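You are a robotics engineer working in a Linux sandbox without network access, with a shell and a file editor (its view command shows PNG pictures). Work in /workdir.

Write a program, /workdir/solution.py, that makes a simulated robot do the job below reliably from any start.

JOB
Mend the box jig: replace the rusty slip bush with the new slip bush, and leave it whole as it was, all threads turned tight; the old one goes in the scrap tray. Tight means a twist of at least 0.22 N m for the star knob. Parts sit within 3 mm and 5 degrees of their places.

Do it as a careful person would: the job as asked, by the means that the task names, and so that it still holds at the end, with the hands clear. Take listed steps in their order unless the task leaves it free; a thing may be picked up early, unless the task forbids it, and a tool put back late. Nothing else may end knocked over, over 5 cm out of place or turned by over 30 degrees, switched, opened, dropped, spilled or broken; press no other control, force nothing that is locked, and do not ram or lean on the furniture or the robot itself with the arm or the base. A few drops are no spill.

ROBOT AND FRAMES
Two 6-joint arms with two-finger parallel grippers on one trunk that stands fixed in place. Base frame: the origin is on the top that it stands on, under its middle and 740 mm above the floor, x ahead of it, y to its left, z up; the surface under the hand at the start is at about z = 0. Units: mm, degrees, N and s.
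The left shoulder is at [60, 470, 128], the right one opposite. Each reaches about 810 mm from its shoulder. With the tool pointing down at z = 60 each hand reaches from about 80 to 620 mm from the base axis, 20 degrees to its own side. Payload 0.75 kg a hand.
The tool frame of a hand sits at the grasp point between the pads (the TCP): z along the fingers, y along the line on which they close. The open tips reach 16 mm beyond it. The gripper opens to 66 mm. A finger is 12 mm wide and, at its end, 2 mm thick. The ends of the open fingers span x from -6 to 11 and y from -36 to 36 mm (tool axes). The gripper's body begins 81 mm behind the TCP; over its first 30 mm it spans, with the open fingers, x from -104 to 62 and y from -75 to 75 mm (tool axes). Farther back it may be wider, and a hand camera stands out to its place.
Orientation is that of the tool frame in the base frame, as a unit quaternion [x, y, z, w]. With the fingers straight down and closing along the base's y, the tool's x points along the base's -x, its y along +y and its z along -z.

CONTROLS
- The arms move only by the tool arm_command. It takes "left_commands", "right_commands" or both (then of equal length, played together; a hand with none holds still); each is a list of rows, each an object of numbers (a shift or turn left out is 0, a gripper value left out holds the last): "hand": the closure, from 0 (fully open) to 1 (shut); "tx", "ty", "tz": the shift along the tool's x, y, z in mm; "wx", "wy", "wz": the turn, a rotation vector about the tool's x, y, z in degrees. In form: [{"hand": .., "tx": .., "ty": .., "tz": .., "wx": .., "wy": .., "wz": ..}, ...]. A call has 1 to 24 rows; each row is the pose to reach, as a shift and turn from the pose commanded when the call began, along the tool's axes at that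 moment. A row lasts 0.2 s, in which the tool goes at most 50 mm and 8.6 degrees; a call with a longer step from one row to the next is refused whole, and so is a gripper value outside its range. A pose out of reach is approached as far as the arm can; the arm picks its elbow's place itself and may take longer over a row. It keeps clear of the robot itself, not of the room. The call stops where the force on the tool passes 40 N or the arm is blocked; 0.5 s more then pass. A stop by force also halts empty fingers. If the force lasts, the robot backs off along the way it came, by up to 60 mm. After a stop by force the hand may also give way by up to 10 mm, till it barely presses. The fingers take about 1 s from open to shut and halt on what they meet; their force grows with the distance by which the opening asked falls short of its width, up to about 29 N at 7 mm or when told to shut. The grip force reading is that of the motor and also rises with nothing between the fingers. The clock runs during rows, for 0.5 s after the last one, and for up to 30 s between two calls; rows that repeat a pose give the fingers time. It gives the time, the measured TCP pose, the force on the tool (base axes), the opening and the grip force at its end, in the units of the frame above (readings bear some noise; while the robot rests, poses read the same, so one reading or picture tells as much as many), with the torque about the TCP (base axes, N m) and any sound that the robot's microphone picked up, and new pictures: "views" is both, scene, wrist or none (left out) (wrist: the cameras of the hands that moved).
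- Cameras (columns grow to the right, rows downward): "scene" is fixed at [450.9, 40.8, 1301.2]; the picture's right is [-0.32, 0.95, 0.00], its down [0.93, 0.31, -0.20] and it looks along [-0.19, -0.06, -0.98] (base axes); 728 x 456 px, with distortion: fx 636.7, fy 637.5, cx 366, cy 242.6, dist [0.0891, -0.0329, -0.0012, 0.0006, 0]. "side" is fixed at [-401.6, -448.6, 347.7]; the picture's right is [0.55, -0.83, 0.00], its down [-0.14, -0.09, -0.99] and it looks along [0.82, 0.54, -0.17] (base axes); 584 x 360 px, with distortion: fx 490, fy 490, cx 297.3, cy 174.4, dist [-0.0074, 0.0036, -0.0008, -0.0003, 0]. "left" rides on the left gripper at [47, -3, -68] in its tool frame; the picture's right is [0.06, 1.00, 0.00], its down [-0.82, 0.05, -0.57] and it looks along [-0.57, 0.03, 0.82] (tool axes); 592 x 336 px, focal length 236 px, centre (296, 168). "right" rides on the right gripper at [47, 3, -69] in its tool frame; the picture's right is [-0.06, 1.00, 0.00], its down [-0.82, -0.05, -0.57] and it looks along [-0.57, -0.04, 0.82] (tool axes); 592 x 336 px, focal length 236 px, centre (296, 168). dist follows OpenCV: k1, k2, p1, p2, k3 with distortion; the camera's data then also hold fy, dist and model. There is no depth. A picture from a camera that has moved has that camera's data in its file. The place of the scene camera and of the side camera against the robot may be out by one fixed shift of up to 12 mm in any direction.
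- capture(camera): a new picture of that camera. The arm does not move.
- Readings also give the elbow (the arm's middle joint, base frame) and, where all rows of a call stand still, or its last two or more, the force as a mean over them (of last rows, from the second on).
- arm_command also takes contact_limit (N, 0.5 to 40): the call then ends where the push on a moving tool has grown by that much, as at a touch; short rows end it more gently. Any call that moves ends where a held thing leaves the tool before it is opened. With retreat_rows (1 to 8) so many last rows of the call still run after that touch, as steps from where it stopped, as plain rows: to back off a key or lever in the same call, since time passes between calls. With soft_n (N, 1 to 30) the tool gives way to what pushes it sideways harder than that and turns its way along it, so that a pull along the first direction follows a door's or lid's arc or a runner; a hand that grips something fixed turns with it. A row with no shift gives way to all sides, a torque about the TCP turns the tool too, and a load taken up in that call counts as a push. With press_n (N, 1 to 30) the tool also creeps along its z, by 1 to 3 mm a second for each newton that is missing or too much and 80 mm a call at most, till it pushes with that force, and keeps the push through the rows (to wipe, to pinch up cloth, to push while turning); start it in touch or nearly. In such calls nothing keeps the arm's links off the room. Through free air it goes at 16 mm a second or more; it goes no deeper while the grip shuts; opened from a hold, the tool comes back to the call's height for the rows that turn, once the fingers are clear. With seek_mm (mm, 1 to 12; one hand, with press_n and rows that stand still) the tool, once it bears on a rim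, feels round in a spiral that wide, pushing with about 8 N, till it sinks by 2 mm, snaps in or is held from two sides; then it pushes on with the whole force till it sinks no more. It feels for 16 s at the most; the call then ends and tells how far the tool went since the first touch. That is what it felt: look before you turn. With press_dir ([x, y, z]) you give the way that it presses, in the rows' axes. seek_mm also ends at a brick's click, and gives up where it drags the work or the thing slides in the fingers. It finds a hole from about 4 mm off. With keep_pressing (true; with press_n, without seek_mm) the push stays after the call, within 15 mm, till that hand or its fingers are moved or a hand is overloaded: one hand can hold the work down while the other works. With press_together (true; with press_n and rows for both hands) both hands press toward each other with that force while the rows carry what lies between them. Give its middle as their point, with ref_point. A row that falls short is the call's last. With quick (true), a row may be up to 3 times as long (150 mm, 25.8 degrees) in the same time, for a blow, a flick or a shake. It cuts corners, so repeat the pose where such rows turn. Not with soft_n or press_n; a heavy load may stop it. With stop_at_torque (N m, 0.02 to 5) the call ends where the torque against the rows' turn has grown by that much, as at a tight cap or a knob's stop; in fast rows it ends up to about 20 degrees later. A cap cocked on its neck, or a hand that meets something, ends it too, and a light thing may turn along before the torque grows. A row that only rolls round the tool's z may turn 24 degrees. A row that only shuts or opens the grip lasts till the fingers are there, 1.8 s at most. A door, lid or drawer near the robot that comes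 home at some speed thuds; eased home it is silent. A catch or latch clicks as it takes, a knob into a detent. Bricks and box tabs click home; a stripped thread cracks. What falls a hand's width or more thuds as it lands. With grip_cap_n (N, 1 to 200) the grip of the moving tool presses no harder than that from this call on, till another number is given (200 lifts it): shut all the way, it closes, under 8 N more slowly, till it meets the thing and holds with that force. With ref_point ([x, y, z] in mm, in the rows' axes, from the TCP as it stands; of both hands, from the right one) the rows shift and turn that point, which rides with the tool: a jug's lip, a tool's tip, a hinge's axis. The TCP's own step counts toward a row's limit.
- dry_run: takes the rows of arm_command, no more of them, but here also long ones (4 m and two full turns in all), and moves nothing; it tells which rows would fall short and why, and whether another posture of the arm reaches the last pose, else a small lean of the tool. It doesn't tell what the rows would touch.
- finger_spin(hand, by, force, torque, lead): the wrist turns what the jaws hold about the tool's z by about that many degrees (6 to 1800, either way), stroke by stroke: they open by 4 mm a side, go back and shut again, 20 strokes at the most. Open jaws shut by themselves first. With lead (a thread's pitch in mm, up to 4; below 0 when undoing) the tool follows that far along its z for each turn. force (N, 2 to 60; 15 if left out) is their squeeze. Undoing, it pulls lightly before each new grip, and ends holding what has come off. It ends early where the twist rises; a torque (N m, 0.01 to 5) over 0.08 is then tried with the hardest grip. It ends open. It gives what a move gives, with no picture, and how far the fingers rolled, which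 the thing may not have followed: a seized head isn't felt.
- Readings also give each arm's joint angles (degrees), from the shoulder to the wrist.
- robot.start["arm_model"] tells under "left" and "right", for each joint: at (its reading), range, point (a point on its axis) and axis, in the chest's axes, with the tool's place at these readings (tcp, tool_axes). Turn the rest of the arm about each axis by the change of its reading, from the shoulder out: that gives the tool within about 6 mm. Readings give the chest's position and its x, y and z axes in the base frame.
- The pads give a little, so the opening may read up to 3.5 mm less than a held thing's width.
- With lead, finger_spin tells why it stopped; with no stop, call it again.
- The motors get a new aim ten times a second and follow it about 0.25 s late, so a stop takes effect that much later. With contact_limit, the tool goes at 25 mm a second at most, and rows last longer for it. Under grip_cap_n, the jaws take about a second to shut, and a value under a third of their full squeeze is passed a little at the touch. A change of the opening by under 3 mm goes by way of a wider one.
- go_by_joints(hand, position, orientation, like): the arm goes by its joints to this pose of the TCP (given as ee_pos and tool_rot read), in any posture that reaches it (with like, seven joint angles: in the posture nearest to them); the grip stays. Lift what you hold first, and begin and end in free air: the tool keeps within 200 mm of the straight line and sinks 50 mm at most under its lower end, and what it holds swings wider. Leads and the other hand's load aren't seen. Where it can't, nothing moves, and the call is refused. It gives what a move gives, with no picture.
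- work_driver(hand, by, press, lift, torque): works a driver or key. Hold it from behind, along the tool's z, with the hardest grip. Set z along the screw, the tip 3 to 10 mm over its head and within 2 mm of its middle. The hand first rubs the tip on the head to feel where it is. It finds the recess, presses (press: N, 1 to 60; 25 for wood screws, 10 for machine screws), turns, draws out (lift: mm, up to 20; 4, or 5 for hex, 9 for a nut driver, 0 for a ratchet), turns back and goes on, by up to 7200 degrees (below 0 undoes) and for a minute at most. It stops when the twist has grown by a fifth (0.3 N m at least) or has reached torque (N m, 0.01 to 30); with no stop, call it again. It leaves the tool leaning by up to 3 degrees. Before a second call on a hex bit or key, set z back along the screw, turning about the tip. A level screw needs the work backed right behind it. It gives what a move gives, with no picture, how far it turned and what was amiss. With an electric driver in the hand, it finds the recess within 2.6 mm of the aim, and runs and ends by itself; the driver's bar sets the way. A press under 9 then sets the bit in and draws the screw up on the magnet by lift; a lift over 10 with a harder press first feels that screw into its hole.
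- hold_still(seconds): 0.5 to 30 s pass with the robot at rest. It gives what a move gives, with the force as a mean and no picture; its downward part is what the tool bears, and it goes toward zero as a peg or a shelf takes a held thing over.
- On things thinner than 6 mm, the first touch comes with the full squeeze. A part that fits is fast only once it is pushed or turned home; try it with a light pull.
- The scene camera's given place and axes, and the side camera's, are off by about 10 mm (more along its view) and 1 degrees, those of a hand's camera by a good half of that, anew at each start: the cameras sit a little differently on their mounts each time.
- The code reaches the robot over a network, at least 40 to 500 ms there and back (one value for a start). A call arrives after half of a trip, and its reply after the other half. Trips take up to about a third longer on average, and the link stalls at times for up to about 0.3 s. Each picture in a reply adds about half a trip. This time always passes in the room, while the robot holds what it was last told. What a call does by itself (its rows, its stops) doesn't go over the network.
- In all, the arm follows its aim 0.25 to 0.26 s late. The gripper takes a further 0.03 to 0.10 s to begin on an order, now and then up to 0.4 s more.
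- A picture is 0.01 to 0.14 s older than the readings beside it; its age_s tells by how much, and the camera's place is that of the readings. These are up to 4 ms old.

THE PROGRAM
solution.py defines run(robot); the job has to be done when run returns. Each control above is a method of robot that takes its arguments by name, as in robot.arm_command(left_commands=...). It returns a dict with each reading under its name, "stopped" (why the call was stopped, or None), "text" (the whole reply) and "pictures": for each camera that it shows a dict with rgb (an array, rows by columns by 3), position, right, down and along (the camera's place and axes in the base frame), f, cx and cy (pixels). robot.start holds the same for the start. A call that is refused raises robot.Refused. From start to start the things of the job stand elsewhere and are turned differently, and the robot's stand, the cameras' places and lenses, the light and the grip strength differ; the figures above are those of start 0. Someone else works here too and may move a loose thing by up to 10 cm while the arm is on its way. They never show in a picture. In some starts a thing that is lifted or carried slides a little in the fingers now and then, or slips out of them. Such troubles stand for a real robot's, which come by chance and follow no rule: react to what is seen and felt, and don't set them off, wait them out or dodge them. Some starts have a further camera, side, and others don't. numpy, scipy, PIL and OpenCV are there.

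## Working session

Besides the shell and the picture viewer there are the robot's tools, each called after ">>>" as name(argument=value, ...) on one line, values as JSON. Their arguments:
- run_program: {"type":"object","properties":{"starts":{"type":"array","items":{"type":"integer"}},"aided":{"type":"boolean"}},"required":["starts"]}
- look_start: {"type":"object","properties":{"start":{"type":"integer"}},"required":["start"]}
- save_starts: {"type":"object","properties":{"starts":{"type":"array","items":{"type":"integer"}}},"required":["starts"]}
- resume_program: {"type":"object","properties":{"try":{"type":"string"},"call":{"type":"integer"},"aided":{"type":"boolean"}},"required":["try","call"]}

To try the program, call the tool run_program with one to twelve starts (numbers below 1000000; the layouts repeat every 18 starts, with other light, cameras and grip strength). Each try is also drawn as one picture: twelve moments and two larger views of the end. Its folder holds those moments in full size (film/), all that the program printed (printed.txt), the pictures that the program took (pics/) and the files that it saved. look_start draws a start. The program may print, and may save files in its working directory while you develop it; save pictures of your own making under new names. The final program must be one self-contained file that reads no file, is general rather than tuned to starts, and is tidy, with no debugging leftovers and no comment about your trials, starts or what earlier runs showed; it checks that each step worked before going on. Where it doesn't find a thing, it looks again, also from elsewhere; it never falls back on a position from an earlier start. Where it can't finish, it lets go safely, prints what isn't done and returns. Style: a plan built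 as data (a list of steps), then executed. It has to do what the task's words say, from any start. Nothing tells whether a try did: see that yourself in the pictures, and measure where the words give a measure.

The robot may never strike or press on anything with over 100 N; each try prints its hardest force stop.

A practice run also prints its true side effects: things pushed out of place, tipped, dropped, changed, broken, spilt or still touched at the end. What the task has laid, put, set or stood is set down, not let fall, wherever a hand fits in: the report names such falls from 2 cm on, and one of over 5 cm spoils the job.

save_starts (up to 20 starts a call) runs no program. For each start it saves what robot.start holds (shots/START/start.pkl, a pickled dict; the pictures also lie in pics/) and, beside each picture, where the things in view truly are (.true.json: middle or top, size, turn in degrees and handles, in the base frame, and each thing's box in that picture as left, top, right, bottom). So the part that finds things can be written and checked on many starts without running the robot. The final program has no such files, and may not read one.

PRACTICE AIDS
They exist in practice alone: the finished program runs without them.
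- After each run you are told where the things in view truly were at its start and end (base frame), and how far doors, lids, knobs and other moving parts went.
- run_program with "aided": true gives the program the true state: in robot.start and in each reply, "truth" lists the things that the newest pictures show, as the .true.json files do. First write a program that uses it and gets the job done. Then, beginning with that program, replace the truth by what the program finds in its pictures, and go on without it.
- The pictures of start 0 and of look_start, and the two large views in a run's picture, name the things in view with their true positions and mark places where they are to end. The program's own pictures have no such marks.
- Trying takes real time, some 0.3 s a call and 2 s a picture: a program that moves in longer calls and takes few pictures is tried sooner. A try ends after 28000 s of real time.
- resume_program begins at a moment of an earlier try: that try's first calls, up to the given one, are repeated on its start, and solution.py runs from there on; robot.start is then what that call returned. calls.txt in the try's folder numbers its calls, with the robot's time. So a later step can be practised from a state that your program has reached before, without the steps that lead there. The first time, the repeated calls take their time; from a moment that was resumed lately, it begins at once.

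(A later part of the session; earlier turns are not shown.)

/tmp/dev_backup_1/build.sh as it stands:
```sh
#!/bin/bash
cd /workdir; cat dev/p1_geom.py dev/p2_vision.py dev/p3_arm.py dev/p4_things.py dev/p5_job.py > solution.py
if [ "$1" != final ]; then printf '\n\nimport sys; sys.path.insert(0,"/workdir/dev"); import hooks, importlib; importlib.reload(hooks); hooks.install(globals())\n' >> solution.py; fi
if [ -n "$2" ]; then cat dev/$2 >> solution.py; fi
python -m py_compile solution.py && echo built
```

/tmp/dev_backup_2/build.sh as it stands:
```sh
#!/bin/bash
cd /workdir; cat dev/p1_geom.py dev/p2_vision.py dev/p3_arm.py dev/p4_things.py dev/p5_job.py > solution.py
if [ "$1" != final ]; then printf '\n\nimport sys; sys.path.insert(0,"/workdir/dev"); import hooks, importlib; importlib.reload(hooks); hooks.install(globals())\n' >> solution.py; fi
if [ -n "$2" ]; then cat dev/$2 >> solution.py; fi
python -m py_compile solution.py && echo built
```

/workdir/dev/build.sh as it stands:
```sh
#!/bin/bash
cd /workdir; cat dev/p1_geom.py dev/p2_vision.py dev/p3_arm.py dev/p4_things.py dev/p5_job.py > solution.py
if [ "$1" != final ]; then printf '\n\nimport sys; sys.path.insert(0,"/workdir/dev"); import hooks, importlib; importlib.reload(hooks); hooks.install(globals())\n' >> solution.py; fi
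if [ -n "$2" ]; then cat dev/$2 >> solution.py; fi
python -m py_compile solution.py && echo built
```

```bash
cd /workdir/dev; sed -n 1,360p p5_job.py
```

```text
# ---------------------------------------------------------------- the job

Hold = namedtuple("Hold", "arm part grip")      # grip: the tool's pose in the part's frame
Option = namedtuple("Option", "merit place")
Choice = namedtuple("Choice", "merit arm grip place")
NO_OPTION = Option(-np.inf, None)
COMFORT = 20.0                                  # the merit of a pose with all the room that is wanted
LEAN = 48.0                                     # the leeway of the tool where a part is merely set down
STROKE = 288.0                                  # a whole number of the knob's ten gripping faces
ATTEMPTS = 6
SNUG, TIGHT = 0.1, 0.32                         # twists on the knob in N m, beyond its free running


class Job:
    """What is known of the bench, and the skills that the plan's steps are made of."""

    def __init__(self, robot):
        self.link = Link(robot)
        self.arms = [Arm(self.link, side) for side in ("right", "left")]
        self.arm = self.arms[0]         # the one at work
        self.bench = Bench([arm.shoulder for arm in self.arms])
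        self.jig = None
        self.hole = 0.0                 # where along the jig the rusty bush was found
        self.places = {}                # where each thing was last seen or put
        self.seated = {OLD, BAR, KNOB}
        self.hold = None
        self.lost_at = None             # where a thing was last missed
        self.failed = []                # poses of the tool from which a part could not be taken
        self.free_running = []          # the torques read while the knob ran freely

    # The jig and what is around it

    def seat_of(self, part):
        return self.jig @ shift(0, self.hole if part in (OLD, NEW) else 0, part.seat_level)

    def place_of(self, part):
        return self.arm.tool @ inverse(self.hold.grip) if self.hold and self.hold.part is part else self.places[part]

    def jig_as_it_is(self, but=None):
        seated = self.seated - {but}
        return jig_shape(None if seated & {OLD, NEW} else self.hole, BAR in seated)

    def obstacles(self, but=None):
        in_hand = self.hold.part if self.hold else None
        things = [surface(thing.shape, place) for thing, place in self.places.items() if thing not in (but, in_hand)]
        jig = [] if self.jig is None else [surface(self.jig_as_it_is(but) + UNDER_PLATE, self.jig)]
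        standing = self.bench.standing
        if but in self.places and but is not in_hand:
            standing = standing[norm(standing[:, :2] - self.places[but][:2, 3]) > 20]
        return np.concatenate([self.bench.robot, standing] + jig + things)

    def spots(self, part, towards, openness=0.0):
        """Free places on the bench for a part: first those near a point, in the open and away from the robot's post."""
        free = self.bench.bare & ~near_to(self.obstacles(but=part), 12) & (CELLS[:, 0] > 0).reshape(PLAN_SIZE)
        depth = (ndimage.distance_transform_edt(free) * CELL).ravel()
        length = part.half_size[1] - part.half_size[0]
        cells = np.flatnonzero(depth > part.half_size[0] + (14 if length else 26))
        found = []
        reaches = [norm(CELLS[cells] - arm.shoulder[:2]) for arm in self.arms if arm is self.arm or not self.hold]
        costs = (norm(CELLS[cells] - towards[:2]) + 2 * np.maximum(170 - norm(CELLS[cells]), 0)
                 + 6 * np.maximum(np.abs(np.min(reaches, 0) - 380) - 160, 0) - openness * np.minimum(depth[cells], 100))
        for cell in cells[np.argsort(costs)][::4]:
            if len(found) < 16 and all(norm(CELLS[cell] - spot[:2, 3]) > 45 for spot in found):
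                for yaw in (0, 20, -20, 45, -45, 65, -65) if length else (0,):
                    spot = shift(*CELLS[cell]) @ turn(Z, yaw)
                    if depth[cell_of(carry(spot, span(length, 6)[:, None] * Y))].min() > part.half_size[0] + 8:
                        found.append(spot)
                        break
        return found

    # Seeing

    def look(self):
        """A picture from the hand at work, whose errors are learnt anew where the jig is in it."""
        arm = self.arm
        view = arm.look()
        hidden = view.hidden.copy()
        if self.hold:
            hidden |= view.cover(self.hold.part.shape, inverse(self.hold.grip @ arm.mount))
        if KNOB in self.seated:
            hidden |= view.cover([Prism(circle(20), 90, 122, BLUE)], inverse(view.camera) @ self.jig)
        searches = [((2.5, 2.5, 2.5, 0.5, 0.5, 0.5), None),
                    ((4, 4, 4, 1, 1, 1), grid(span(9, 3), span(9, 3), span(4, 4), [0], [0], [0]))]
        if not arm.calibrated:
            searches = [((15, 15, 15, 3, 3, 3), grid(span(56, 4), span(56, 4), span(12, 12), [0], [0], span(6, 3)))]
        for doubt, steps in searches:
            fit = view.locate(self.jig_as_it_is(), inverse(view.camera) @ self.jig, doubt, steps,
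                              inverse(arm.mount) if arm.calibrated else None, hidden, blur=2.5)
            if fit.support > 0.66 and fit.count > (110 if arm.calibrated else 250):
                spread = 12 * np.linalg.inv(fit.firmness) if arm.calibrated else np.zeros((6, 6))
                if np.diag(spread)[:3].max() > 2 ** 2:
                    break
                for _ in range(1 if arm.calibrated else 2):
                    arm.learn_pose(self.jig @ inverse(arm.mount @ fit.pose), spread)
                view.camera, arm.calibrated = arm.tool @ arm.mount, True
                break
        return view

    def overview(self):
        """A picture from the fixed camera, with both arms out of its way."""
        for arm in self.arms:
            self.park(arm)
        view = View(self.link.call("capture", camera="scene")["pictures"]["scene"])
        view.camera = lifted(view.camera, self.bench.camera_rise)
        return view

    def sightings(self, view, thing):
        """Where in a picture a loose thing may be, on the bench or fallen on something; the likeliest place first."""
        floors = self.bench.floors()
        if thing is TRAY:
            return search(view, thing, coloured_spots(view, thing, floors))
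        if TRAY in self.places:
            floors[footprint(self.places[TRAY], *TRAY.half_size)] = 4
        floors[footprint(self.jig, 60, 130)] = 10
        floors[footprint(self.jig, 30, 118)] = 62
        for y in BUSH_ROW:
            floors[footprint(self.jig @ shift(0, y), 10, 10)] = 62 if y == self.hole else 80
        if BAR in self.seated or thing is BAR:
            floors[footprint(self.jig, 14, 114)] = 90
        fallen = self.lost_at is not None
        if thing is NEW:
            # Steel looks like the jig's plate, so there it is told by its edges alone.
            steel = view.cover(self.jig_as_it_is()[1:], inverse(view.camera) @ self.jig)
            spots = list(coloured_spots(view, thing, np.where(floors < 62, floors, np.nan), steel))
            if fallen and norm(self.lost_at - self.jig[:3, 3]) < 150 and BAR not in self.seated:
                spots += [self.jig @ shift(x, self.hole + y, 62) for x in (-14, 14) for y in (-20, 0, 20)]
            found = search(view, thing, spots)
        else:
            uneven = near_to(self.obstacles(but=thing), 30) & fallen
            found = search(view, thing, coloured_spots(view, thing, floors), uneven=uneven)
        return sorted((afloat(thing, one, floors) for one in found), key=by_merit, reverse=True)

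    def note(self, thing, sightings, least):
        """Note the place of the best sighting, if it is good enough; tells whether it is."""
        merit, place = max(sightings, key=by_merit, default=Sighting(0, None))
        if merit > least:
            self.places[thing] = place
        return merit > least

    def sight(self, thing, benefit=DOUBT):
        """Look for a thing from where the hand is, with some benefit of the doubt; tells whether it was seen."""
        view, last = self.look(), self.places[thing]
        if thing in self.seated:
            return self.note(thing, [track_seated(view, thing, last)], 0.42)
        still = track(view, thing, last)
        if still.merit < SURE + DOUBT - benefit:
            near = [found for found in self.sightings(view, thing) if norm(gap(found.place, last)[:3]) < 150]
            if self.note(thing, near, max(thing.sure, still.merit + 0.1)):
                return True
        return self.note(thing, [still], thing.sure - benefit)

    def miss(self, thing, point):
        self.places.pop(thing, None)
        self.seated.discard(thing)
        self.lost_at = point * (1, 1, 0)

    def stand_over(self, point, height):
        """Bring the camera of a free hand over a point; tells whether one could get there."""
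        for arm in sorted(self.arms, key=lambda arm: norm(arm.shoulder - point) + 120 * (arm is not self.arm)):
            if self.vantage(arm, point, height) is not None:
                self.use(arm)
                arm.set_fingers(FULL_OPENING)
                self.travel(self.vantage(arm, point, height))
                return True
        return False

    def views_of_bench(self):
        """Pictures from over the place of the latest loss, from the fixed camera, then from all over the bench."""
        middle = self.jig[:3, 3] if self.lost_at is None else self.lost_at
        if self.lost_at is not None and self.stand_over(middle, 210):
            yield self.look()
        yield self.overview()
        for point in sorted(grid((100, 220, 340), np.arange(-540, 400, 180), [0]), key=lambda p: norm(p - middle)):
            if self.stand_over(point, 210):
                yield self.look()

    def fell_back(self, part):
        """Tells whether a part that was lost over its seat has dropped into it."""
        seat = lifted(self.seat_of(part), THREAD_LENGTH * (part is KNOB))
        if norm(self.lost_at[:2] - seat[:2, 3]) > 70 or not self.stand_over(seat[:3, 3], part.waist + 50):
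            return False
        self.places[part] = seat
        self.seated.add(part)
        if not self.sight(part) or norm(gap(self.places[part], seat)[:3]) > 5:
            self.miss(part, self.lost_at)
        return part in self.seated

    def find(self, thing):
        """Seek a loose thing, and make sure of it by a close look."""
        if thing is not TRAY and self.lost_at is not None and self.fell_back(thing):
            return
        tried = []
        for view in self.views_of_bench():
            for merit, place in self.sightings(view, thing)[:4]:
                point = place[:3, 3]
                if merit > thing.sure - DOUBT and all(norm(point - other) > 25 for other in tried):
                    tried.append(point)
                    self.places[thing] = place
                    if self.stand_over(point, 90 + thing.half_size[1]) and self.sight(thing, benefit=0):
                        self.lost_at = None
                        return
                    del self.places[thing]
        raise Trouble(f"the {thing.name} is nowhere to be seen")

    def check_load(self):
        if self.hold and self.arm.opening < 0.6 * girth(self.hold.part, self.hold.grip):
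            part, self.hold = self.hold.part, None
            self.miss(part, self.arm.tool[:3, 3])
            raise Trouble(f"the {part.name} has slipped out of the fingers")

    def see_grip(self):
        """See how the part sits in the hand."""
        self.check_load()
        arm, part, grip = self.hold
        view, pivot = self.look(), inverse(arm.mount) @ shift(part.pad_offset, 0, 8)
        view.hidden = cv2.erode(view.hidden, np.ones((17, 17), np.uint8))
        doubt = (2.5, 0.4, 2.5, 0.7, 4, 8 if part is KNOB else 0.7)
        fit = view.locate(part.shape, inverse(grip @ arm.mount), doubt, None, pivot)
        if fit.support < 0.68:
            steps = grid(span(14, 2), [0], span(10, 2), [0], span(28, 4), [0])
            other = view.locate(part.shape, inverse(grip @ arm.mount), doubt, steps, pivot)
            fit = other if other.support > fit.support + 0.1 else fit
        if fit.support > 0.45:
            self.hold = Hold(arm, part, inverse(arm.mount @ fit.pose))

    # Moving

    def option(self, arm, part, grip, places, obstacles, roll=0.0):
        """The best of some places, and of the turns about the part's axis, for a hand with this grip."""
        best, width = NO_OPTION, girth(part, grip)
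        tips = carry(grip, grid((-1, 9), (-width / 2 - 8, width / 2 + 8), [16]))
        for number, place in enumerate(places):
            floor = surface(part.shape, place)[:, 2].min()
            for spun in (place @ turn(Z, spin) for spin in np.arange(0, 360, max(part.period, 15))):
                tool = spun @ grip
                cost = 0.3 * number + 25 * max(0, abs(tool[2, 1]) - 0.1)
                if tool[2, 2] > -0.45 or abs(tool[2, 1]) > 0.5 or carry(spun, tips)[:, 2].min() < floor - 1.5:
                    continue
                raised_tool = lifted(tool, part.entry + 12)
                cost += 0.15 * arm.strain(tool) + sum(8 for other in self.failed if norm(gap(tool, other)) < 25)
                if norm(arm.to_wrist(raised_tool)) > 595 or COMFORT - cost <= best.merit:
                    continue
                play, fingers, body = berth(tool, width, obstacles)
                merit = min(fingers, 8) + 0.5 * min(body, 24) - 0.5 * (16 - play) - cost
                if min(fingers, body) < 0.5 or merit <= best.merit:
                    continue
                joints = arm.posture_for(tool)
                if joints is not None and arm.posture_for(raised_tool) is not None:
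                    merit -= 0.004 * abs(joints[5] - roll) + 0.1 * max(0, abs(joints[5] - roll) - 125, 35 - joints[4])
                    best = max(best, Option(merit, spun), key=by_merit)
            if best.merit > COMFORT - 1 - 0.3 * number:
                break
        return best

    def vantage(self, arm, point, height):
        """A pose above a point, or drawn back towards the shoulder, from which the hand's camera sees it."""
        obstacles, towards = self.obstacles(), unit((arm.shoulder - point) * (1, 1, 0))
        outward = np.degrees(np.arctan2(-towards[1], -towards[0]))
        for back in (0, 50, 100, 150, 200):
            for yaw in (0, outward, 90, -90, 180) if back < 60 else (outward,):
                tool = pointing_down(point + height * Z + back * towards, yaw)
                if arm.posture_for(tool) is not None and min(room_for_hand(tool, obstacles, 0, 66)) > 25:
                    return tool
        return None

    def travel(self, goal, arm=None):
        arm = arm or self.arm
        load = surface(self.hold.part.shape, inverse(self.hold.grip)) if self.hold and self.hold.arm is arm else None
        self.go(*route(arm, goal, self.obstacles(), load), arm=arm, pace=35 if load is None else 25)

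    def go(self, *goals, arm=None, **options):
        went = (arm or self.arm).move(*goals, **options)
        self.check_load()
        if not went:
            raise Trouble("a move was stopped: " + str(self.link.last["stopped"]))

    def settle(self, goal, within, pace=12.0):
        went = self.arm.settle(goal, within, pace)
        self.check_load()
        if not went:
            raise Trouble(f"the {self.arm.side} hand has met something on its way")

    def park(self, arm):
        outward = np.sign(arm.shoulder[1])
        rest = pointing_down(arm.shoulder + (260, 30 * outward, 160), -10 * outward)
        if norm(gap(rest, arm.tool)[:3]) > 60:
            self.travel(rest, arm)

    def use(self, arm):
        """Put one arm to work: the other stands back, and this one learns its errors from the jig."""
        for other in self.arms:
            if other is not arm:
                self.park(other)
        self.arm = arm
        for offset in ((-20, 0, 230), (-60, 40, 260), (-40, -40, 210), (-100, 0, 240)):
            if arm.calibrated:
                return
            if arm.mount is None:
                arm.find_mount()
            stance = self.vantage(arm, carry(self.jig, offset) * (1, 1, 0), offset[2])
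            if stance is not None:
                self.travel(stance)
                if arm.mount is not None or arm.find_mount():
                    self.look()
        if not arm.calibrated:
            raise Trouble(f"the {arm.side} hand's camera does not make out the jig")

    # Handling

    def choose(self, part, targets, leeway):
        """The arm and the grip with the most room, both at the part and at one of the targets."""
        obstacles, place, best = self.obstacles(but=part), self.places[part], Choice(-np.inf, None, None, None)
        leeway = min(leeway, part.leeway) if part in self.seated else leeway
        for arm in sorted(self.arms, key=lambda arm: arm is not self.arm) if targets else ():
            for grip, cost in grips(part, place, targets[0], leeway):
                cost += 3 * (arm is not self.arm)
                if best.merit >= 2 * COMFORT - 1 - cost:
                    continue
                here = self.option(arm, part, grip, [place], obstacles)
                if here.merit + COMFORT - cost > best.merit:
                    there = self.option(arm, part, grip, targets, obstacles)
                    best = max(best, Choice(here.merit + there.merit - cost, arm, grip, here.place), key=by_merit)
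        return best if best.arm else None

    def pick(self, part, grip, place, trusted):
        """Close in on a part, looking again on the way; tells whether it was there to be taken."""
        arm, loose, width = self.arm, part not in self.seated, girth(part, grip)
        opening = width + berth(place @ grip, width, self.obstacles(but=part))[0]
        arm.set_fingers(FULL_OPENING if loose else opening)
        self.travel(arm.within_reach(lifted(place @ grip, 65 if loose else part.entry + 12)))
        for height, within in ((24, 2.0), (0, 1.0)) if loose else ((0, 1.0),):
            if not self.sight(part) and (height or not loose) and not trusted:
                self.miss(part, place[:3, 3])
                return False
            seen = spun_like(part, self.places[part], place)
            if norm(gap(seen, place)[:3]) > 14 or norm(gap(seen, place)[3:]) > 20:
                return False
            place = seen
            if arm.opening > opening + 2:
                arm.set_fingers(opening)
            self.settle(lifted(place @ grip, height), within)
        arm.set_fingers(0)
        if abs(arm.opening - width) > 4:
            self.let_go()
            return False
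        self.lift_out(part, inverse(place) @ arm.tool)
        return True

    def lift_out(self, part, grip):
        arm, start = self.arm, self.arm.tool
        self.hold = Hold(arm, part, grip)
        arm.move(lifted(start, part.entry + 14), pace=4, free=False, contact_limit=30)
        self.check_load()
        if part in self.seated and arm.tool[2, 3] < start[2, 3] + part.entry:
            self.go(start, pace=4, free=False)
            self.let_go()
            raise Trouble(f"the {part.name} does not come off")
        self.seated.discard(part)
```

```bash
cd /workdir/dev; sed -n 361,720p p5_job.py
```

```text
        self.see_grip()

    def let_go(self, rise=32):
        """Open the fingers and draw the hand up."""
        arm, self.hold = self.arm, None
        arm.set_fingers(arm.opening + 14)
        self.go(arm.within_reach(lifted(arm.tool, rise)), pace=10)

    def resting_places(self, part, way, towards):
        """Places on the bench, near a point, at which a part can rest in one posture."""
        heading = np.degrees(np.arctan2(*(towards - self.arm.shoulder)[1::-1]))
        return laid(part, self.spots(part, towards, 3.0), way, heading)

    def fetch(self, part, targets, leeway=LEAN):
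        """Get a part into a hand that can take it to one of its targets, if need be by way of the bench."""
        for _ in range(8):
            missed_at = self.lost_at if self.failed else None
            if part not in self.places:
                self.find(part)
            place, stations = self.places[part], []

            # A part that is found again where a close look missed it is merely hard to see from there.
            trusted = missed_at is not None and norm(missed_at[:2] - place[:2, 3]) < 12
            way = posture(place)
            choice = self.choose(part, targets(), leeway) if way == posture(targets()[0]) else None
            for next_way in dict.fromkeys((max(way - 1, 0), way)):
                if choice is None:
                    stations = self.resting_places(part, next_way, (place if way else targets()[0])[:3, 3])
                    choice = self.choose(part, stations, LEAN)
            if choice is None:
                if part not in self.seated:
                    self.miss(part, place[:3, 3])
                raise Trouble(f"no hand can get at the {part.name}")
            self.use(choice.arm)
            self.failed.append(choice.place @ choice.grip)
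            if self.pick(part, choice.grip, choice.place, trusted):
                self.failed.clear()
                if not stations:
                    return
                self.set_down(stations)
        raise Trouble(f"the {part.name} could not be taken up")

    def carry_over(self, targets, height, roll=None):
        """Bring the part in the hand over the best of the targets, and tell which that is."""
        arm, part, grip = self.hold
        place = self.option(arm, part, grip, targets, self.obstacles(), arm.joints[5] if roll is None else roll).place
        if place is None:
            raise Trouble(f"the {part.name} sits too badly in the hand to be placed")
        self.travel(arm.within_reach(lifted(place @ grip, height)))
        self.see_grip()
        return place

    def lower(self, place):
        """Lower the part in the hand until it rests; tells whether that is at its place."""
        for height, pace in ((8, 10), (-3, 2.5), (-7, 2.5), (-11, 2.5), (-15, 2.5), (-19, 2.5)):
            goal = lifted(place @ self.hold.grip, height)
            went = self.arm.move(goal, pace=pace, free=height > 0)
            self.check_load()
            if not went or height < 0 and self.arm.bears_above(lifted(goal, -1)):
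                break
        return self.height_over(place) < 10 and went

    def set_down(self, targets):
        place, part = self.carry_over(targets, 35), self.hold.part
        if not self.lower(place):
            self.bench.block(place)
            raise Trouble(f"something is in the way of the {part.name}")
        self.places[part] = place
        self.arm.relax()
        self.let_go(45)
        if not self.sight(part):
            self.miss(part, place[:3, 3])
            self.find(part)

    def put_in(self, part, floor=0.0, roll=0.0):
        """Lower the part in the hand into its hole or over its stud, down to some height above its seat."""
        seat = self.carry_over([self.seat_of(part)], part.entry + 16, roll)
        for _ in range(3):
            self.settle(lifted(seat @ self.hold.grip, part.entry + 6), 1.0, pace=4)
            if self.feed(seat, floor):
                self.places[part] = lifted(seat, floor)
                return
            self.go(lifted(self.arm.tool, part.entry + 16 - self.height_over(seat)), pace=4, free=False)
            self.see_grip()
        raise Trouble(f"the {part.name} does not go into its place")

    def feed(self, seat, floor):
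        """Lower the part step by step, feeling round where it bears on a rim; tells whether it got down."""
        arm, part, grip = self.hold
        line, seeks = seat @ grip, 0
        for _ in range(8):
            aim = max(min(self.height_over(seat) - 6, part.entry - 4), floor - 3)
            self.go(lifted(line, aim), pace=2, free=False)
            if aim < floor and self.height_over(seat) < floor + min(2.5, (part.entry - floor) / 2):
                return True
            if arm.bears_above(lifted(line, aim)):
                seeks += 1
                if seeks > 2:
                    break
                arm.seek(7)
                line = lifted(arm.tool, -self.height_over(seat))
        return False

    def height_over(self, seat):
        return self.place_of(self.hold.part)[2, 3] - seat[2, 3]

    # The knob on its stud

    def grip_knob(self, roll):
        """Shut the fingers on two faces of the knob, with the wrist at about this roll; tells how high the knob is."""
        grip, _ = next(grips(KNOB, UPRIGHT, UPRIGHT, 0))

        def stance():
            frames = [shift(*self.places[KNOB][:3, 3]) @ turn(Z, yaw_of(self.places[KNOB]) + spin) @ grip
                      for spin in range(0, 360, 36)]
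            rolls = [self.arm.posture_for(frame) for frame in frames]
            return frames[np.argmin([np.inf if joints is None else abs(joints[5] - roll) for joints in rolls])]

        self.arm.set_fingers(KNOB.width + 16)
        if norm(gap(stance(), self.arm.tool)[:3]) > 12:
            self.travel(self.arm.within_reach(lifted(stance(), 24)))
        else:
            self.go(stance())
        if not self.sight(KNOB):
            self.let_go()
            raise Trouble("the star knob is not to be seen on its stud")
        miss = gap(stance(), self.arm.tool)
        if norm(miss[:2]) > 1 or abs(miss[2]) > 2.5 or abs(miss[5]) > 2:
            self.settle(stance(), 1.2)
        self.arm.set_fingers(0)
        if abs(self.arm.opening - KNOB.width) > 4:
            raise Trouble("the fingers have missed the star knob")
        return self.places[KNOB][2, 3] - KNOB.seat_level

    def turn_knob(self, angle, **options):
        """Turn the gripped knob, clockwise down its thread; tells whether it went all the way."""
        before = self.arm.joints[5]
        went = self.arm.roll(angle, advance=PITCH * angle / 360, **options)
        turned = self.arm.joints[5] - before
        self.places[KNOB] = moved(self.places[KNOB], np.array([0, 0, -PITCH * turned / 360, 0, 0, -turned]))
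        return went

    def knob_comes_off(self):
        """Try the gripped knob with a light pull."""
        start = self.arm.tool
        self.go(lifted(start, 7), pace=2, free=False)
        if self.arm.tool[2, 3] > start[2, 3] + 3:
            return True
        self.go(lifted(start, -1), pace=2, free=False)
        return False

    def arm_for_knob(self):
        return min(self.arms, key=lambda arm: max(norm(arm.to_wrist(pointing_down(carry(self.jig, 140 * Z)))), 565)
                   + 5 * (arm is not self.arm))

    # The steps of the plan

    def survey(self):
        view = self.overview()
        found = search(view, JIG, coloured_spots(view, JIG, np.zeros(PLAN_SIZE)), (15, 15, 10, 1, 1, 5))
        if not found or found[0].merit < SURE - DOUBT:
            raise Trouble("the jig is not to be seen")
        jig = found[0].place
        self.bench.camera_rise -= jig[2, 3]
        view.camera = lifted(view.camera, -jig[2, 3])
        self.jig = shift(*jig[:2, 3]) @ turn(Z, yaw_of(jig))
        self.places.update({part: self.seat_of(part) for part in (BAR, KNOB)})
        self.bench.learn(view, view.cover(JIG.shape, inverse(view.camera) @ self.jig) | view.colours[YELLOW])
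        self.note(TRAY, self.sightings(view, TRAY), SURE)

    def undo_knob(self):
        self.use(self.arm_for_knob())
        for _ in range(14):
            if KNOB not in self.seated:
                return
            height = self.grip_knob(STROKE / 2)
            if not self.turn_knob(-STROKE):
                raise Trouble("the star knob does not turn")
            grip = inverse(self.places[KNOB]) @ self.arm.tool
            if height > THREAD_LENGTH - 1.7 and self.knob_comes_off():
                self.seated.discard(KNOB)
                self.lift_out(KNOB, grip)
        raise Trouble("the star knob does not come off its thread")

    def set_aside(self, part):
        def targets():
            return self.spots(part, self.jig[:3, 3] - 60 * X + 100 * unit(self.arm.shoulder - self.jig[:3, 3]))

        if not self.hold:
            self.fetch(part, targets)
        self.set_down(targets())

    def find_rusty(self):
        for height in (150, 190, 120):
            if not self.stand_over(self.jig[:3, 3] - 10 * X, height):
                continue
            view = self.look()
            tops = [view.project(carry(inverse(view.camera) @ self.jig, raised(circle(8.5, 0, y), 80))) for y in BUSH_ROW]
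            rust = [(view.read(view.colours[RUST], top) & view.contains(top)).mean() for top in tops]
            if max(rust) > 0.5:
                self.hole = BUSH_ROW[np.argmax(rust)]
                self.places[OLD] = self.seat_of(OLD)
                return
        raise Trouble("no bush looks rusty")

    def tray_places(self):
        if TRAY not in self.places:
            self.find(TRAY)
        tray = shift(*self.places[TRAY][:2, 3], 4) @ turn(Z, yaw_of(self.places[TRAY]))
        spots = [tray @ shift(x, y) for x, y in ((0, 0), (0, -30), (0, 30), (-15, -35), (-15, 35))]
        return laid(OLD, spots, posture(self.place_of(OLD)), yaw_of(tray))

    def scrapped(self):
        if OLD not in self.places or TRAY not in self.places:
            return False
        middle = carry(inverse(self.places[TRAY]) @ self.places[OLD], 18 * Z)
        return (np.abs(middle[:2]) < TRAY.half_size).all() and middle[2] < 30

    def scrap(self):
        if OLD not in self.places:
            self.find(OLD)
        if self.scrapped():
            return
        self.fetch(OLD, self.tray_places)
        for height in (80, 130, 190):
            place = self.carry_over(self.tray_places(), height)
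            if self.sight(TRAY):
                break
        else:
            self.miss(TRAY, place[:3, 3])
            raise Trouble("the scrap tray has gone")
        self.set_down(self.tray_places())
        self.sight(TRAY)
        if not self.scrapped():
            raise Trouble("the rusty bush is not in the tray")

    def fit(self, part):
        if part not in self.places:
            self.find(part)
        if part not in self.seated:
            self.fetch(part, lambda: [self.seat_of(part)], part.leeway)
            self.put_in(part)
            self.seated.add(part)
            self.let_go()
        if not self.sight(part) or norm(gap(self.places[part], self.seat_of(part))[:3]) > 3:
            self.miss(part, self.seat_of(part)[:3, 3])
            raise Trouble(f"the {part.name} is not to be seen in its place")

    def start_knob(self):
        self.fetch(KNOB, lambda: [self.seat_of(KNOB)], KNOB.leeway)
        self.put_in(KNOB, THREAD_LENGTH, -STROKE / 2)
        self.turn_knob(STROKE / 2 - self.arm.joints[5], pace=12.5, stop_at_torque=0.15)
        if self.knob_comes_off():
            raise Trouble("the star knob has not caught its thread")
        self.seated.add(KNOB)
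        self.hold = None

    def tighten(self):
        arm, twists_read = self.arm, [0.0]
        for _ in range(14):
            height = self.grip_knob(-STROKE / 2)
            while arm.joints[5] < STROKE / 2 - 6:
                if max(twists_read) < SNUG and self.turn_knob(STROKE / 2 - arm.joints[5], pace=12.5, stop_at_torque=0.12):
                    if height > 2.5:
                        self.free_running.append(arm.torque)
                        break
                else:
                    self.turn_knob(4)
                twists_read.append(arm.torque - np.median(self.free_running or [0.1]))
                if min(twists_read[-2:]) > TIGHT:
                    self.let_go()
                    if not self.sight(KNOB) or self.places[KNOB][2, 3] > KNOB.seat_level + 2.5:
                        raise Trouble("the star knob is not down on the bar")
                    return
        raise Trouble("the star knob does not come tight")

    def finish(self):
        """Take both hands clear, and see that the rusty bush is still in the tray."""
        view = self.overview()
        tray = view.cover(TRAY.shape, inverse(view.camera) @ self.places.get(TRAY, self.jig)) > 0
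        if (view.colours[RUST] & tray).sum() < 12:
            self.miss(OLD, self.tray_places()[0][:3, 3])
            self.scrap()
            self.overview()

    # When a step goes wrong

    def recover(self):
        """Get the hand at work free, with what it holds set down on the bench."""
        if self.hold:
            self.check_load()
            self.go(self.arm.within_reach(lifted(self.arm.tool, 20)), pace=5, free=False)
            place = self.place_of(self.hold.part)
            self.set_down(self.resting_places(self.hold.part, posture(place), place[:3, 3]))
        elif self.arm.tool[2, 3] < 150:
            self.let_go()

    def attempt(self, step):
        """Do a step, beginning it anew after a mishap; tells whether it is done."""
        for count in range(ATTEMPTS):
            try:
                if count:
                    self.recover()
                step.skill(self, *step.arguments)
                return True
            except Trouble as trouble:
                print(f"Trying to {step.aim}: {trouble}.")
        return False

    def withdraw(self):
        """Put down what is in the hand, right below it if nowhere else, and take the hands clear."""
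        with suppress(Trouble):
            self.recover()
        with suppress(Trouble):
            if self.hold:
                place = self.place_of(self.hold.part)
                self.lower(lifted(place, -surface(self.hold.part.shape, place)[:, 2].min()))
                self.let_go()
        for arm in self.arms:
            with suppress(Trouble):
                self.park(arm)


Step = namedtuple("Step", "aim skill arguments")
PLAN = [
    Step("find the jig and the tray", Job.survey, ()),
    Step("find the new bush", Job.find, (NEW,)),
    Step("undo the star knob", Job.undo_knob, ()),
    Step("set the star knob aside", Job.set_aside, (KNOB,)),
    Step("set the keeper bar aside", Job.set_aside, (BAR,)),
    Step("find the rusty bush", Job.find_rusty, ()),
    Step("put the rusty bush in the scrap tray", Job.scrap, ()),
    Step("fit the new bush", Job.fit, (NEW,)),
    Step("put the keeper bar back", Job.fit, (BAR,)),
    Step("start the star knob on its thread", Job.start_knob, ()),
    Step("turn the star knob tight", Job.tighten, ()),
    Step("take the hands clear", Job.finish, ()),
]


def run(robot):
    job = Job(robot)
    for number, step in enumerate(PLAN):
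        if not job.attempt(step):
            job.withdraw()
            print("Not done: " + "; ".join(step.aim for step in PLAN[number:]) + ".")
            return
    print("The jig is mended.")
```

```bash
cd /workdir/dev; cat hooks.py; cat xdrop.py; cat t2.py; cat brief.sh after.sh
```

```text
"""dev only: logging wrappers"""
import sys, time, pickle, functools, traceback
import numpy as np
np.set_printoptions(precision=2, suppress=True, linewidth=220)
T0=time.time()
def install(g):
    Job,Arm,Link,View=g['Job'],g['Arm'],g['Link'],g['View']
    out=open('dbg.txt','w',buffering=1); S=dict(depth=0,job=None,truth={},calls=0,pics=[])
    def P(*a): print('  '*S['depth']+' '.join(str(x) for x in a),file=out)
    g['DBG']=P
    def short(x):
        if isinstance(x,np.ndarray) and x.shape==(4,4):
            j=S['job'].jig if S['job'] is not None and S['job'].jig is not None else np.eye(4)
            f=g['inverse'](j)@x
            if f[2,2]<-0.3 and abs(np.linalg.det(f[:3,:3])-1)<1e-3: f=f@g['turn'](g['Y'],180); t='v'
            else: t=''
            return t+str(np.r_[f[:3,3],g['yaw_of'](f),g['angle_between'](f[:3,2],g['Z'])].round(1))
        if hasattr(x,'name'): return x.name
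        if hasattr(x,'side'): return x.side
        if isinstance(x,(list,tuple)): return '('+','.join(short(y) for y in x[:4])+('..' if len(x)>4 else '')+')'
        if isinstance(x,(float,np.floating)): return f'{x:.2f}'
        if isinstance(x,(View,)) or callable(x): return '_'
        if isinstance(x,np.ndarray) and x.size>12: return 'arr'
        return str(x)
    def wrap(cls,name,after=None,pre=True):
        f=getattr(cls,name)
        @functools.wraps(f)
        def w(self,*a,**k):
            if cls is Job: S['job']=self
            head=f"{name} {' '.join(short(x) for x in a)} {' '.join(f'{n}={short(v)}' for n,v in k.items())}"
            if pre: P(head); S['depth']+=1
            try: r=f(self,*a,**k)
            except Exception as e:
                if pre: S['depth']-=1
                P('!!',name,repr(e)); raise
            if pre: S['depth']-=1
            if after: P(('=> ' if pre else head+' => ')+after(self,r,*a))
            return r
        setattr(cls,name,w)
    def tru(t):
        v=S['truth'].get(t.name)
        return '' if v is None else f' TRUE {v}'
    def armst(a):
        L=a.link.last
        return f"#{S['calls']} {a.side[0]} {short(a.tool)} op {a.opening} F{L[a.side+'_wrist_force']} Tz {L[a.side+'_torque'][2]}"+(f" STOP {L['stopped']}" if L.get('stopped') else '')
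    for n in 'lower withdraw stand_over survey undo_knob set_aside find_rusty scrap fit start_knob tighten finish recover fetch lift_out let_go set_down put_in carry_over find overview travel fell_back'.split():
        if hasattr(Job,n): wrap(Job,n)
    wrap(Job,'pick',lambda s,r,*a:str(r)); wrap(Job,'grip_knob',lambda s,r,*a:short(r))
    wrap(Job,'choose',lambda s,r,*a:'None' if r is None else f'{r.merit:.1f} {r.arm.side} tool '+short(r.place@r.grip),pre=False)
    wrap(Job,'sight',lambda s,r,t,*a:f"{r} {short(s.places.get(t))}{tru(t)}")
    wrap(Job,'see_grip',lambda s,r,*a:'held '+str(g['untwist'](g['inverse'](s.hold.grip)@g['turn'](g['Y'],180)))+' at '+short(s.arm.tool@g['inverse'](s.hold.grip))+tru(s.hold.part))
    for n in('move','roll','seek','set_fingers'): wrap(Arm,n,lambda s,r,*a:armst(s),pre=False)
    wrap(Arm,'find_mount',lambda s,r:str(r),pre=False)
    lp=Arm.learn_pose
    def learn(self,T,sp): P('learn',g['gap'](T,self.tool),S.get('fit'),'sd',np.sqrt(np.diag(sp))); lp(self,T,sp)
    Arm.learn_pose=learn
    lo=View.locate
    def loc(self,*a,**k):
        r=lo(self,*a,**k); S['fit']=(round(float(r.support),2),r.count)
        if sys._getframe(1).f_code.co_name in('see_grip',) or (sys._getframe(1).f_code.co_name=='look' and r.support<=0.66 and r.count>40): P('fit',sys._getframe(1).f_code.co_name,S['fit'])
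        return r
    View.locate=loc
    se=g['search']
    def search(view,thing,*a,**k):
        r=se(view,thing,*a,**k); P('search',thing.name,short(r[:2])); return r
    g['search']=search
    tk=g['track']
    def track(view,thing,last):
        r=tk(view,thing,last); P('track',thing.name,short(r)); return r
    g['track']=track
    ro=g['route']
    def route(*a):
        t=time.process_time(); r=ro(*a); t=time.process_time()-t
        if t>2: P(f'SLOW route {t:.1f}')
        return r
    g['route']=route
    lk=Arm.look
    def look(self):
        v=lk(self); j=S['job']
        S['pics'].append(dict(tag=f"#{S['calls']}",pic=self.link.last['pictures'][self.side],camera=v.camera,hidden=v.hidden.copy(),mount=self.mount,opening=self.opening,truth=self.link.last.get('truth'),J=j.jig,hold=None if not j.hold else (j.hold.part.name,j.hold.grip),places={t.name:p for t,p in j.places.items()},seated=[t.name for t in j.seated],hole=j.hole))
        P(f"pic {len(S['pics'])-1} #{S['calls']}"); return v
    Arm.look=look
    ca=Link.call
    def call(self,name,**k):
        S['calls']+=1; r=ca(self,name,**k)
        for t in r.get('truth') or []:
            if 'centre' in t:
                if t['name']=='star knob' and 'K' not in S: S['K']=np.array(t['centre'])*(1,1,0)
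                S['truth'][t['name']]=((np.array(t['centre'])-S.get('K',0)).tolist(),t['yaw'],t['tilt'])
        j=S['job']
        if j is not None and j.hold and name!='capture' and 'K' in S:
            t=[t for t in r.get('truth') or [] if t['name']==j.hold.part.name and 'centre' in t]
            if t:
                c=g['carry'](g['inverse'](g['inverse'](j.jig)@j.hold.arm.tool),np.array(t[0]['centre'])-S['K']); key=j.hold.part.name
                tl=t[0]['tilt']; o=S.get('inhand')
                if o and o[0]==key and o[3]==S['calls']-1-S.get('ncap',0) and (np.linalg.norm(c-o[1])>2.5) and np.linalg.norm(j.hold.arm.tool[:3,3]-o[4])<60: P('SLIDE?',key,o[1],'->',c,'tilt',o[2],'->',tl)
                S['inhand']=(key,c,tl,S['calls'],j.hold.arm.tool[:3,3]); S['ncap']=0
        elif name=='capture': S['ncap']=S.get('ncap',0)+1
        for t in r.get('truth') or []:
            if 'centre' in t and t['name'] in ('new slip bush','rusty slip bush','keeper bar','star knob','scrap tray') and 'K' in S:
                o=S.setdefault('seen',{}).get(t['name']); c=np.array(t['centre'])-S['K']; S['seen'][t['name']]=c
                if o is not None and np.linalg.norm(c-o)>4 and not (j and j.hold and j.hold.part.name==t['name']): P('MOVED',t['name'],o,'->',c,'tilt',t['tilt'],'call',S['calls'])
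        extra=[l for l in r.get('text','').split('\n') if l and not l.startswith(('left_','right_','chest','clock','truth','fingers rolled'))]
        extra=[l for l in extra if 'joints allow a turn' not in l and 'stops so far' not in l]
        if extra and name!='capture': P('TEXT',' | '.join(extra)[:300])
        if S['calls']-S.get('base',0)>S.get('limit',700): raise RuntimeError('too many calls')
        return r
    Link.call=call
    for i,st in enumerate(g['PLAN']): g['PLAN'][i]=st._replace(skill=getattr(Job,st.skill.__name__))
    things={t.name:t for t in (g[n] for n in 'OLD NEW BAR KNOB TRAY JIG'.split())}
    import copy, os
    def dump(j,name):
        d={k:v for k,v in j.__dict__.items() if k not in('link','arms','arm','bench','places','seated','hold')}
        st=dict(calls=S['calls'],K=S.get('K'),plain=d,arms=[{k:v for k,v in a.__dict__.items() if k!='link'} for a in j.arms],arm=j.arms.index(j.arm),bench=j.bench.__dict__,places={t.name:p for t,p in j.places.items()},seated=[t.name for t in j.seated],hold=None if not j.hold else (j.hold.part.name,j.hold.grip),start={k:j.link.last[k] for k in('arm_model','chest position')})
        pickle.dump(st,open(f'state_{name}_{S["calls"]}.pkl','wb')); P(f'STATE {name} after call {S["calls"]} real {time.time()-T0:.0f} cpu {time.process_time():.0f} clock {j.link.last["clock"]}')
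    def restore(robot,path):
        st=pickle.load(open(path,'rb')); robot.start.update(st['start']); j=Job0(robot)
        j.__dict__.update(st['plain'])
        for a,d in zip(j.arms,st['arms']): a.__dict__.update(d)
        j.arm=j.arms[st['arm']]; j.bench.__dict__.update(st['bench'])
        j.places={things[n]:p for n,p in st['places'].items()}; j.seated={things[n] for n in st['seated']}
        j.hold=None if not st['hold'] else g['Hold'](j.arm,things[st['hold'][0]],st['hold'][1])
        S['calls']=S['base']=st['calls']; S['job']=j
        if st['K'] is not None: S['K']=st['K']
        return j
    Job0=Job; g['restore']=restore; g['dump']=dump; g['S']=S; g['short']=short; g['armst']=armst
    def snap(i,f):
        def w(j,*a): dump(j,str(i)); S['step']=i; return f(j,*a)
        return w
    for i,st in enumerate(g['PLAN']): g['PLAN'][i]=st._replace(skill=snap(i,st.skill))
    run0=g['run']
    def run(robot):
        if 'experiment' in g: return g['experiment'](robot)
        if 'RESUME' in g:
            path,first=g['RESUME']; g['Job']=lambda r:restore(r,path); del g['PLAN'][:first]
        run0(robot)
    def run2(robot):
        pr=print
        def both(*a,**k): pr(*a,**k); P('PRINT',*a)
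        g['print']=both
        try: run(robot)
        except Exception: P(traceback.format_exc()); raise
        finally: pickle.dump(S['pics'],open('log.pkl','wb'))
    g['run']=run2


# dev: forced drops
import random, zlib
_D = dict(rng=None, todo=None, went=0.0, part=None, n={})
DROP_STEPS = dict(p=1.0)
_send = Arm.send
def _send_drop(self, aims, **options):
    job = S['job']
    if _D['rng'] is None:
        _D['rng'] = random.Random(zlib.crc32(str(self.link.robot.start['left_ee_pos']).encode()) + 1)
    if not job or not job.hold or job.hold.arm is not self or self.closure < 0.99:
        _D['part'] = None
        return _send(self, aims, **options)
    key = (S.get('step'), job.hold.part.name)
    if _D['part'] is None:
        _D['part'], _D['went'] = key, 0.0
        _D['todo'] = None if key in _D['n'] or _D['rng'].random() > (0.4 if key[0] < 5 else 0.85) else _D['rng'].uniform(15, 260)
    last = self.aim
    if _D['todo'] is not None:
        for i, aim in enumerate(aims):
            d = norm(aim[:3, 3] - last[:3, 3]) + 0.5 * norm(gap(aim, last)[3:])
            if _D['went'] + d > _D['todo']:
                mid = moved(last, gap(aim, last) * (_D['todo'] - _D['went']) / d)
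                _send(self, list(aims[:i]) + [mid])
                _D['n'][key], _D['todo'] = 1, None
                DBG('DROP', key, 'at', short(self.tool @ inverse(job.hold.grip)))
                self.closure = float(1 - (self.opening + 6) / FULL_OPENING); _send(self, [self.aim] * 3)
                self.closure = 1.0; _send(self, [self.aim] * 2)
                self.link.call('capture', camera='scene')
                DBG('LANDED', S['truth'].get(job.hold.part.name), 'opening', self.opening)
                self.aim = None
                return False
            _D['went'] += d; last = aim
    return _send(self, aims, **options)
Arm.send = _send_drop
del PLAN[-2]
import sys; sys.path.insert(0,'/workdir/dev')
from util import *
g=load('p1_geom','p2_vision','p3_arm','p4_things'); globals().update(g)
from multiprocessing import Pool
def one(s):
    st=pickle.load(open(f'/workdir/shots/{s}/start.pkl','rb')); T=json.load(open(glob.glob(f'/workdir/shots/{s}/pics/*scene.true.json')[0]))
    T=T if isinstance(T,list) else T['things']
    tr={t['name']:t for t in T if 'centre' in t}
    t0=time.process_time(); view=View(st['pictures']['scene'])
    r=search(view,JIG,coloured_spots(view,JIG,np.zeros(PLAN_SIZE)),(15,15,10,1,1,5)); jig=r[0].place; jm=r[0].merit
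    view.camera=shift(z=-jig[2,3])@view.camera; jig=shift(*jig[:2,3])@turn(Z,yaw_of(jig))
    b=Bench([np.array([60,470,128]),np.array([60,-470,128])]); b.learn(view,view.cover(JIG.shape,inverse(view.camera)@jig)|view.colours[YELLOW])
    r=search(view,NEW,coloured_spots(view,NEW,b.floors(),view.cover(jig_shape()[1:],inverse(view.camera)@jig)))
    tm=search(view,TRAY,coloured_spots(view,TRAY,b.floors()))[0].merit
    K=np.array(tr['star knob']['centre'])*(1,1,0) if 'star knob' in tr else None
    if 'new slip bush' not in tr or K is None: return f'{s} no truth'
    want=np.array(tr['new slip bush']['centre'])-K
    d=[norm(carry(inverse(jig)@x.place,(0,0,18))-want) for x in r]
    k=int(np.argmin(d)) if d else -1
    fal=[(round(float(x.merit),2),(inverse(jig)@x.place)[:2,3].round().tolist(),posture(x.place)) for x,e in zip(r,d) if e>15][:1]
    return f"{s} jig {jm:.2f} tray {tm:.2f} rank {k if d and d[k]<15 else None} merit {r[k].merit if d else 0:.2f} err {d[k] if d else 0:.1f} post {posture(r[k].place) if d else 0}/{tr['new slip bush']['tilt']} false {fal} {time.process_time()-t0:.1f}s"
if __name__=='__main__':
    ss=[int(x) for x in sys.argv[1:]] or sorted(int(x) for x in os.listdir('/workdir/shots'))
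    cv2.setNumThreads(1)
    with Pool(2) as p:
        for l in p.imap(one,ss): print(l,flush=True)
#!/bin/bash
for d in "$@"; do echo "== $d"; grep -E "STATE|DROP|LANDED|SLIDE|MOVED|PRINT|!!|seek |TEXT|Traceback|Error|pick .*=> False|^ *=> False|^ *find " $d/dbg.txt | grep -v "torque grew\|TEXT the .* tool went" | sed 's/^ *//' | cut -c1-170; done
#!/bin/bash
# after.sh DIR N LINES: the log after the Nth drop, without plain moves
awk -v n=$2 '/DROP/{c++} c>=n' $1/dbg.txt | grep -vE "^ *(travel|learn|fit look|set_fingers [1-9]|pic |stand_over|let_go|see_grip|fit see|overview|recover|=> True$|!! )" | grep -vE "^ *move .*pace=(35|25|10) " | sed -E 's/^ *//; s/ +/ /g; s/\[ /[/g' | head -$3 | cut -c1-${4:-190}
```

```bash
cd /workdir/dev; cp -r /workdir/dev /tmp/dev_backup_3; ./build.sh dev; python t2.py
```

```text
built
0 jig 0.67 tray 0.47 rank 0 merit 0.76 err 0.4 post 0/0 false [(0.38, [-61.0, -276.0], 1)] 7.7s
1 jig 0.80 tray 0.93 rank 0 merit 0.66 err 0.7 post 0/0 false [(0.33, [-224.0, 19.0], 2)] 7.5s
2 jig 0.82 tray 0.94 rank 0 merit 0.61 err 0.6 post 0/0 false [(0.54, [-188.0, 37.0], 1)] 7.8s
3 jig 0.92 tray 0.88 rank 0 merit 0.83 err 3.5 post 1/90 false [(0.49, [-317.0, 80.0], 2)] 7.9s
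4 jig 0.78 tray 0.81 rank 0 merit 0.78 err 1.3 post 0/0 false [(0.52, [-338.0, -16.0], 2)] 7.6s
5 jig 0.75 tray 0.67 rank 0 merit 0.66 err 1.5 post 0/0 false [(0.47, [-285.0, 34.0], 2)] 7.2s
6 jig 0.73 tray 0.76 rank 0 merit 0.60 err 0.9 post 0/0 false [(0.41, [161.0, -220.0], 1)] 7.6s
7 jig 0.80 tray 0.94 rank 0 merit 0.65 err 0.8 post 0/0 false [(0.44, [173.0, 215.0], 1)] 7.5s
8 jig 0.87 tray 0.64 rank 0 merit 0.73 err 0.5 post 0/0 false [(0.37, [-192.0, 53.0], 1)] 7.1s
9 jig 0.88 tray 0.94 rank 0 merit 0.62 err 0.7 post 0/0 false [(0.54, [-166.0, -19.0], 2)] 7.4s
10 jig 0.80 tray 0.88 rank 0 merit 0.75 err 1.3 post 0/0 false [(0.48, [151.0, -237.0], 1)] 7.2s
11 jig 0.81 tray 0.80 rank 0 merit 0.68 err 0.3 post 0/0 false [(0.48, [-331.0, 57.0], 1)] 7.1s
12 jig 0.86 tray 0.93 rank 0 merit 0.68 err 0.6 post 0/0 false [(0.49, [168.0, -227.0], 1)] 7.2s
13 jig 0.85 tray 0.94 rank 0 merit 0.53 err 0.8 post 0/0 false [(0.5, [-193.0, -22.0], 1)] 7.3s
14 jig 0.90 tray 0.84 rank 0 merit 0.45 err 0.6 post 0/0 false [(0.43, [197.0, -138.0], 1)] 6.8s
15 jig 0.89 tray 0.84 rank 0 merit 0.58 err 1.5 post 0/0 false [(0.46, [-140.0, -16.0], 1)] 7.4s
16 jig 0.80 tray 0.83 rank 0 merit 0.56 err 0.9 post 0/0 false [(0.45, [-181.0, -21.0], 2)] 7.0s
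17 jig 0.82 tray 0.85 rank 1 merit 0.51 err 0.8 post 0/0 false [(0.53, [-320.0, 105.0], 1)] 7.2s
18 jig 0.80 tray 0.79 rank 0 merit 0.79 err 0.4 post 0/0 false [(0.33, [-332.0, 171.0], 1)] 7.1s
19 jig 0.80 tray 0.87 rank 0 merit 0.58 err 0.8 post 0/0 false [(0.49, [-192.0, -4.0], 2)] 7.2s
20 jig 0.82 tray 0.77 rank 0 merit 0.74 err 1.8 post 0/0 false [(0.56, [-249.0, 30.0], 1)] 7.2s
21 jig 0.89 tray 0.93 rank 0 merit 0.84 err 2.5 post 1/90 false [(0.49, [-445.0, 452.0], 1)] 7.2s
22 jig 0.85 tray 0.76 rank 0 merit 0.74 err 2.4 post 0/0 false [(0.66, [63.0, 210.0], 1)] 6.8s
23 jig 0.79 tray 0.90 rank 0 merit 0.68 err 0.8 post 0/0 false [(0.43, [-285.0, 110.0], 2)] 6.8s
24 jig 0.92 tray 0.89 rank 0 merit 0.64 err 0.4 post 0/0 false [(0.46, [169.0, -222.0], 1)] 7.0s
25 jig 0.88 tray 0.89 rank 0 merit 0.54 err 0.4 post 0/0 false [(0.32, [245.0, 256.0], 2)] 6.8s
26 jig 0.82 tray 0.75 rank 0 merit 0.56 err 0.3 post 0/0 false [(0.41, [266.0, -260.0], 1)] 6.9s
27 jig 0.79 tray 0.20 rank 0 merit 0.65 err 1.7 post 0/0 false [(0.23, [182.0, -346.0], 1)] 6.8s
28 jig 0.81 tray 0.73 rank 0 merit 0.69 err 0.9 post 0/0 false [(0.43, [-291.0, 61.0], 1)] 7.1s
29 jig 0.87 tray 0.92 rank 0 merit 0.58 err 0.3 post 0/0 false [(0.41, [106.0, 98.0], 1)] 7.2s
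30 jig 0.72 tray 0.14 rank 0 merit 0.59 err 0.6 post 0/0 false [(0.28, [-37.0, -259.0], 1)] 7.1s
31 jig 0.92 tray 0.86 rank 0 merit 0.56 err 1.1 post 0/0 false [(0.54, [-193.0, 58.0], 1)] 7.3s
32 jig 0.65 tray 0.64 rank 0 merit 0.67 err 0.4 post 0/0 false [(0.38, [18.0, -245.0], 1)] 7.1s
33 jig 0.89 tray 0.73 rank 0 merit 0.54 err 0.3 post 0/0 false [(0.53, [149.0, -578.0], 1)] 6.8s
34 jig 0.87 tray 0.91 rank 1 merit 0.61 err 1.7 post 0/0 false [(0.65, [-142.0, 65.0], 1)] 7.1s
35 jig 0.79 tray 0.87 rank 0 merit 0.81 err 1.0 post 0/0 false [(0.37, [15.0, -229.0], 1)] 7.2s
39 jig 0.84 tray 0.69 rank 0 merit 0.82 err 2.5 post 1/90 false [(0.51, [-324.0, 162.0], 1)] 7.1s
57 jig 0.88 tray 0.85 rank 0 merit 0.73 err 1.6 post 1/90 false [(0.47, [-305.0, 167.0], 1)] 7.2s
```

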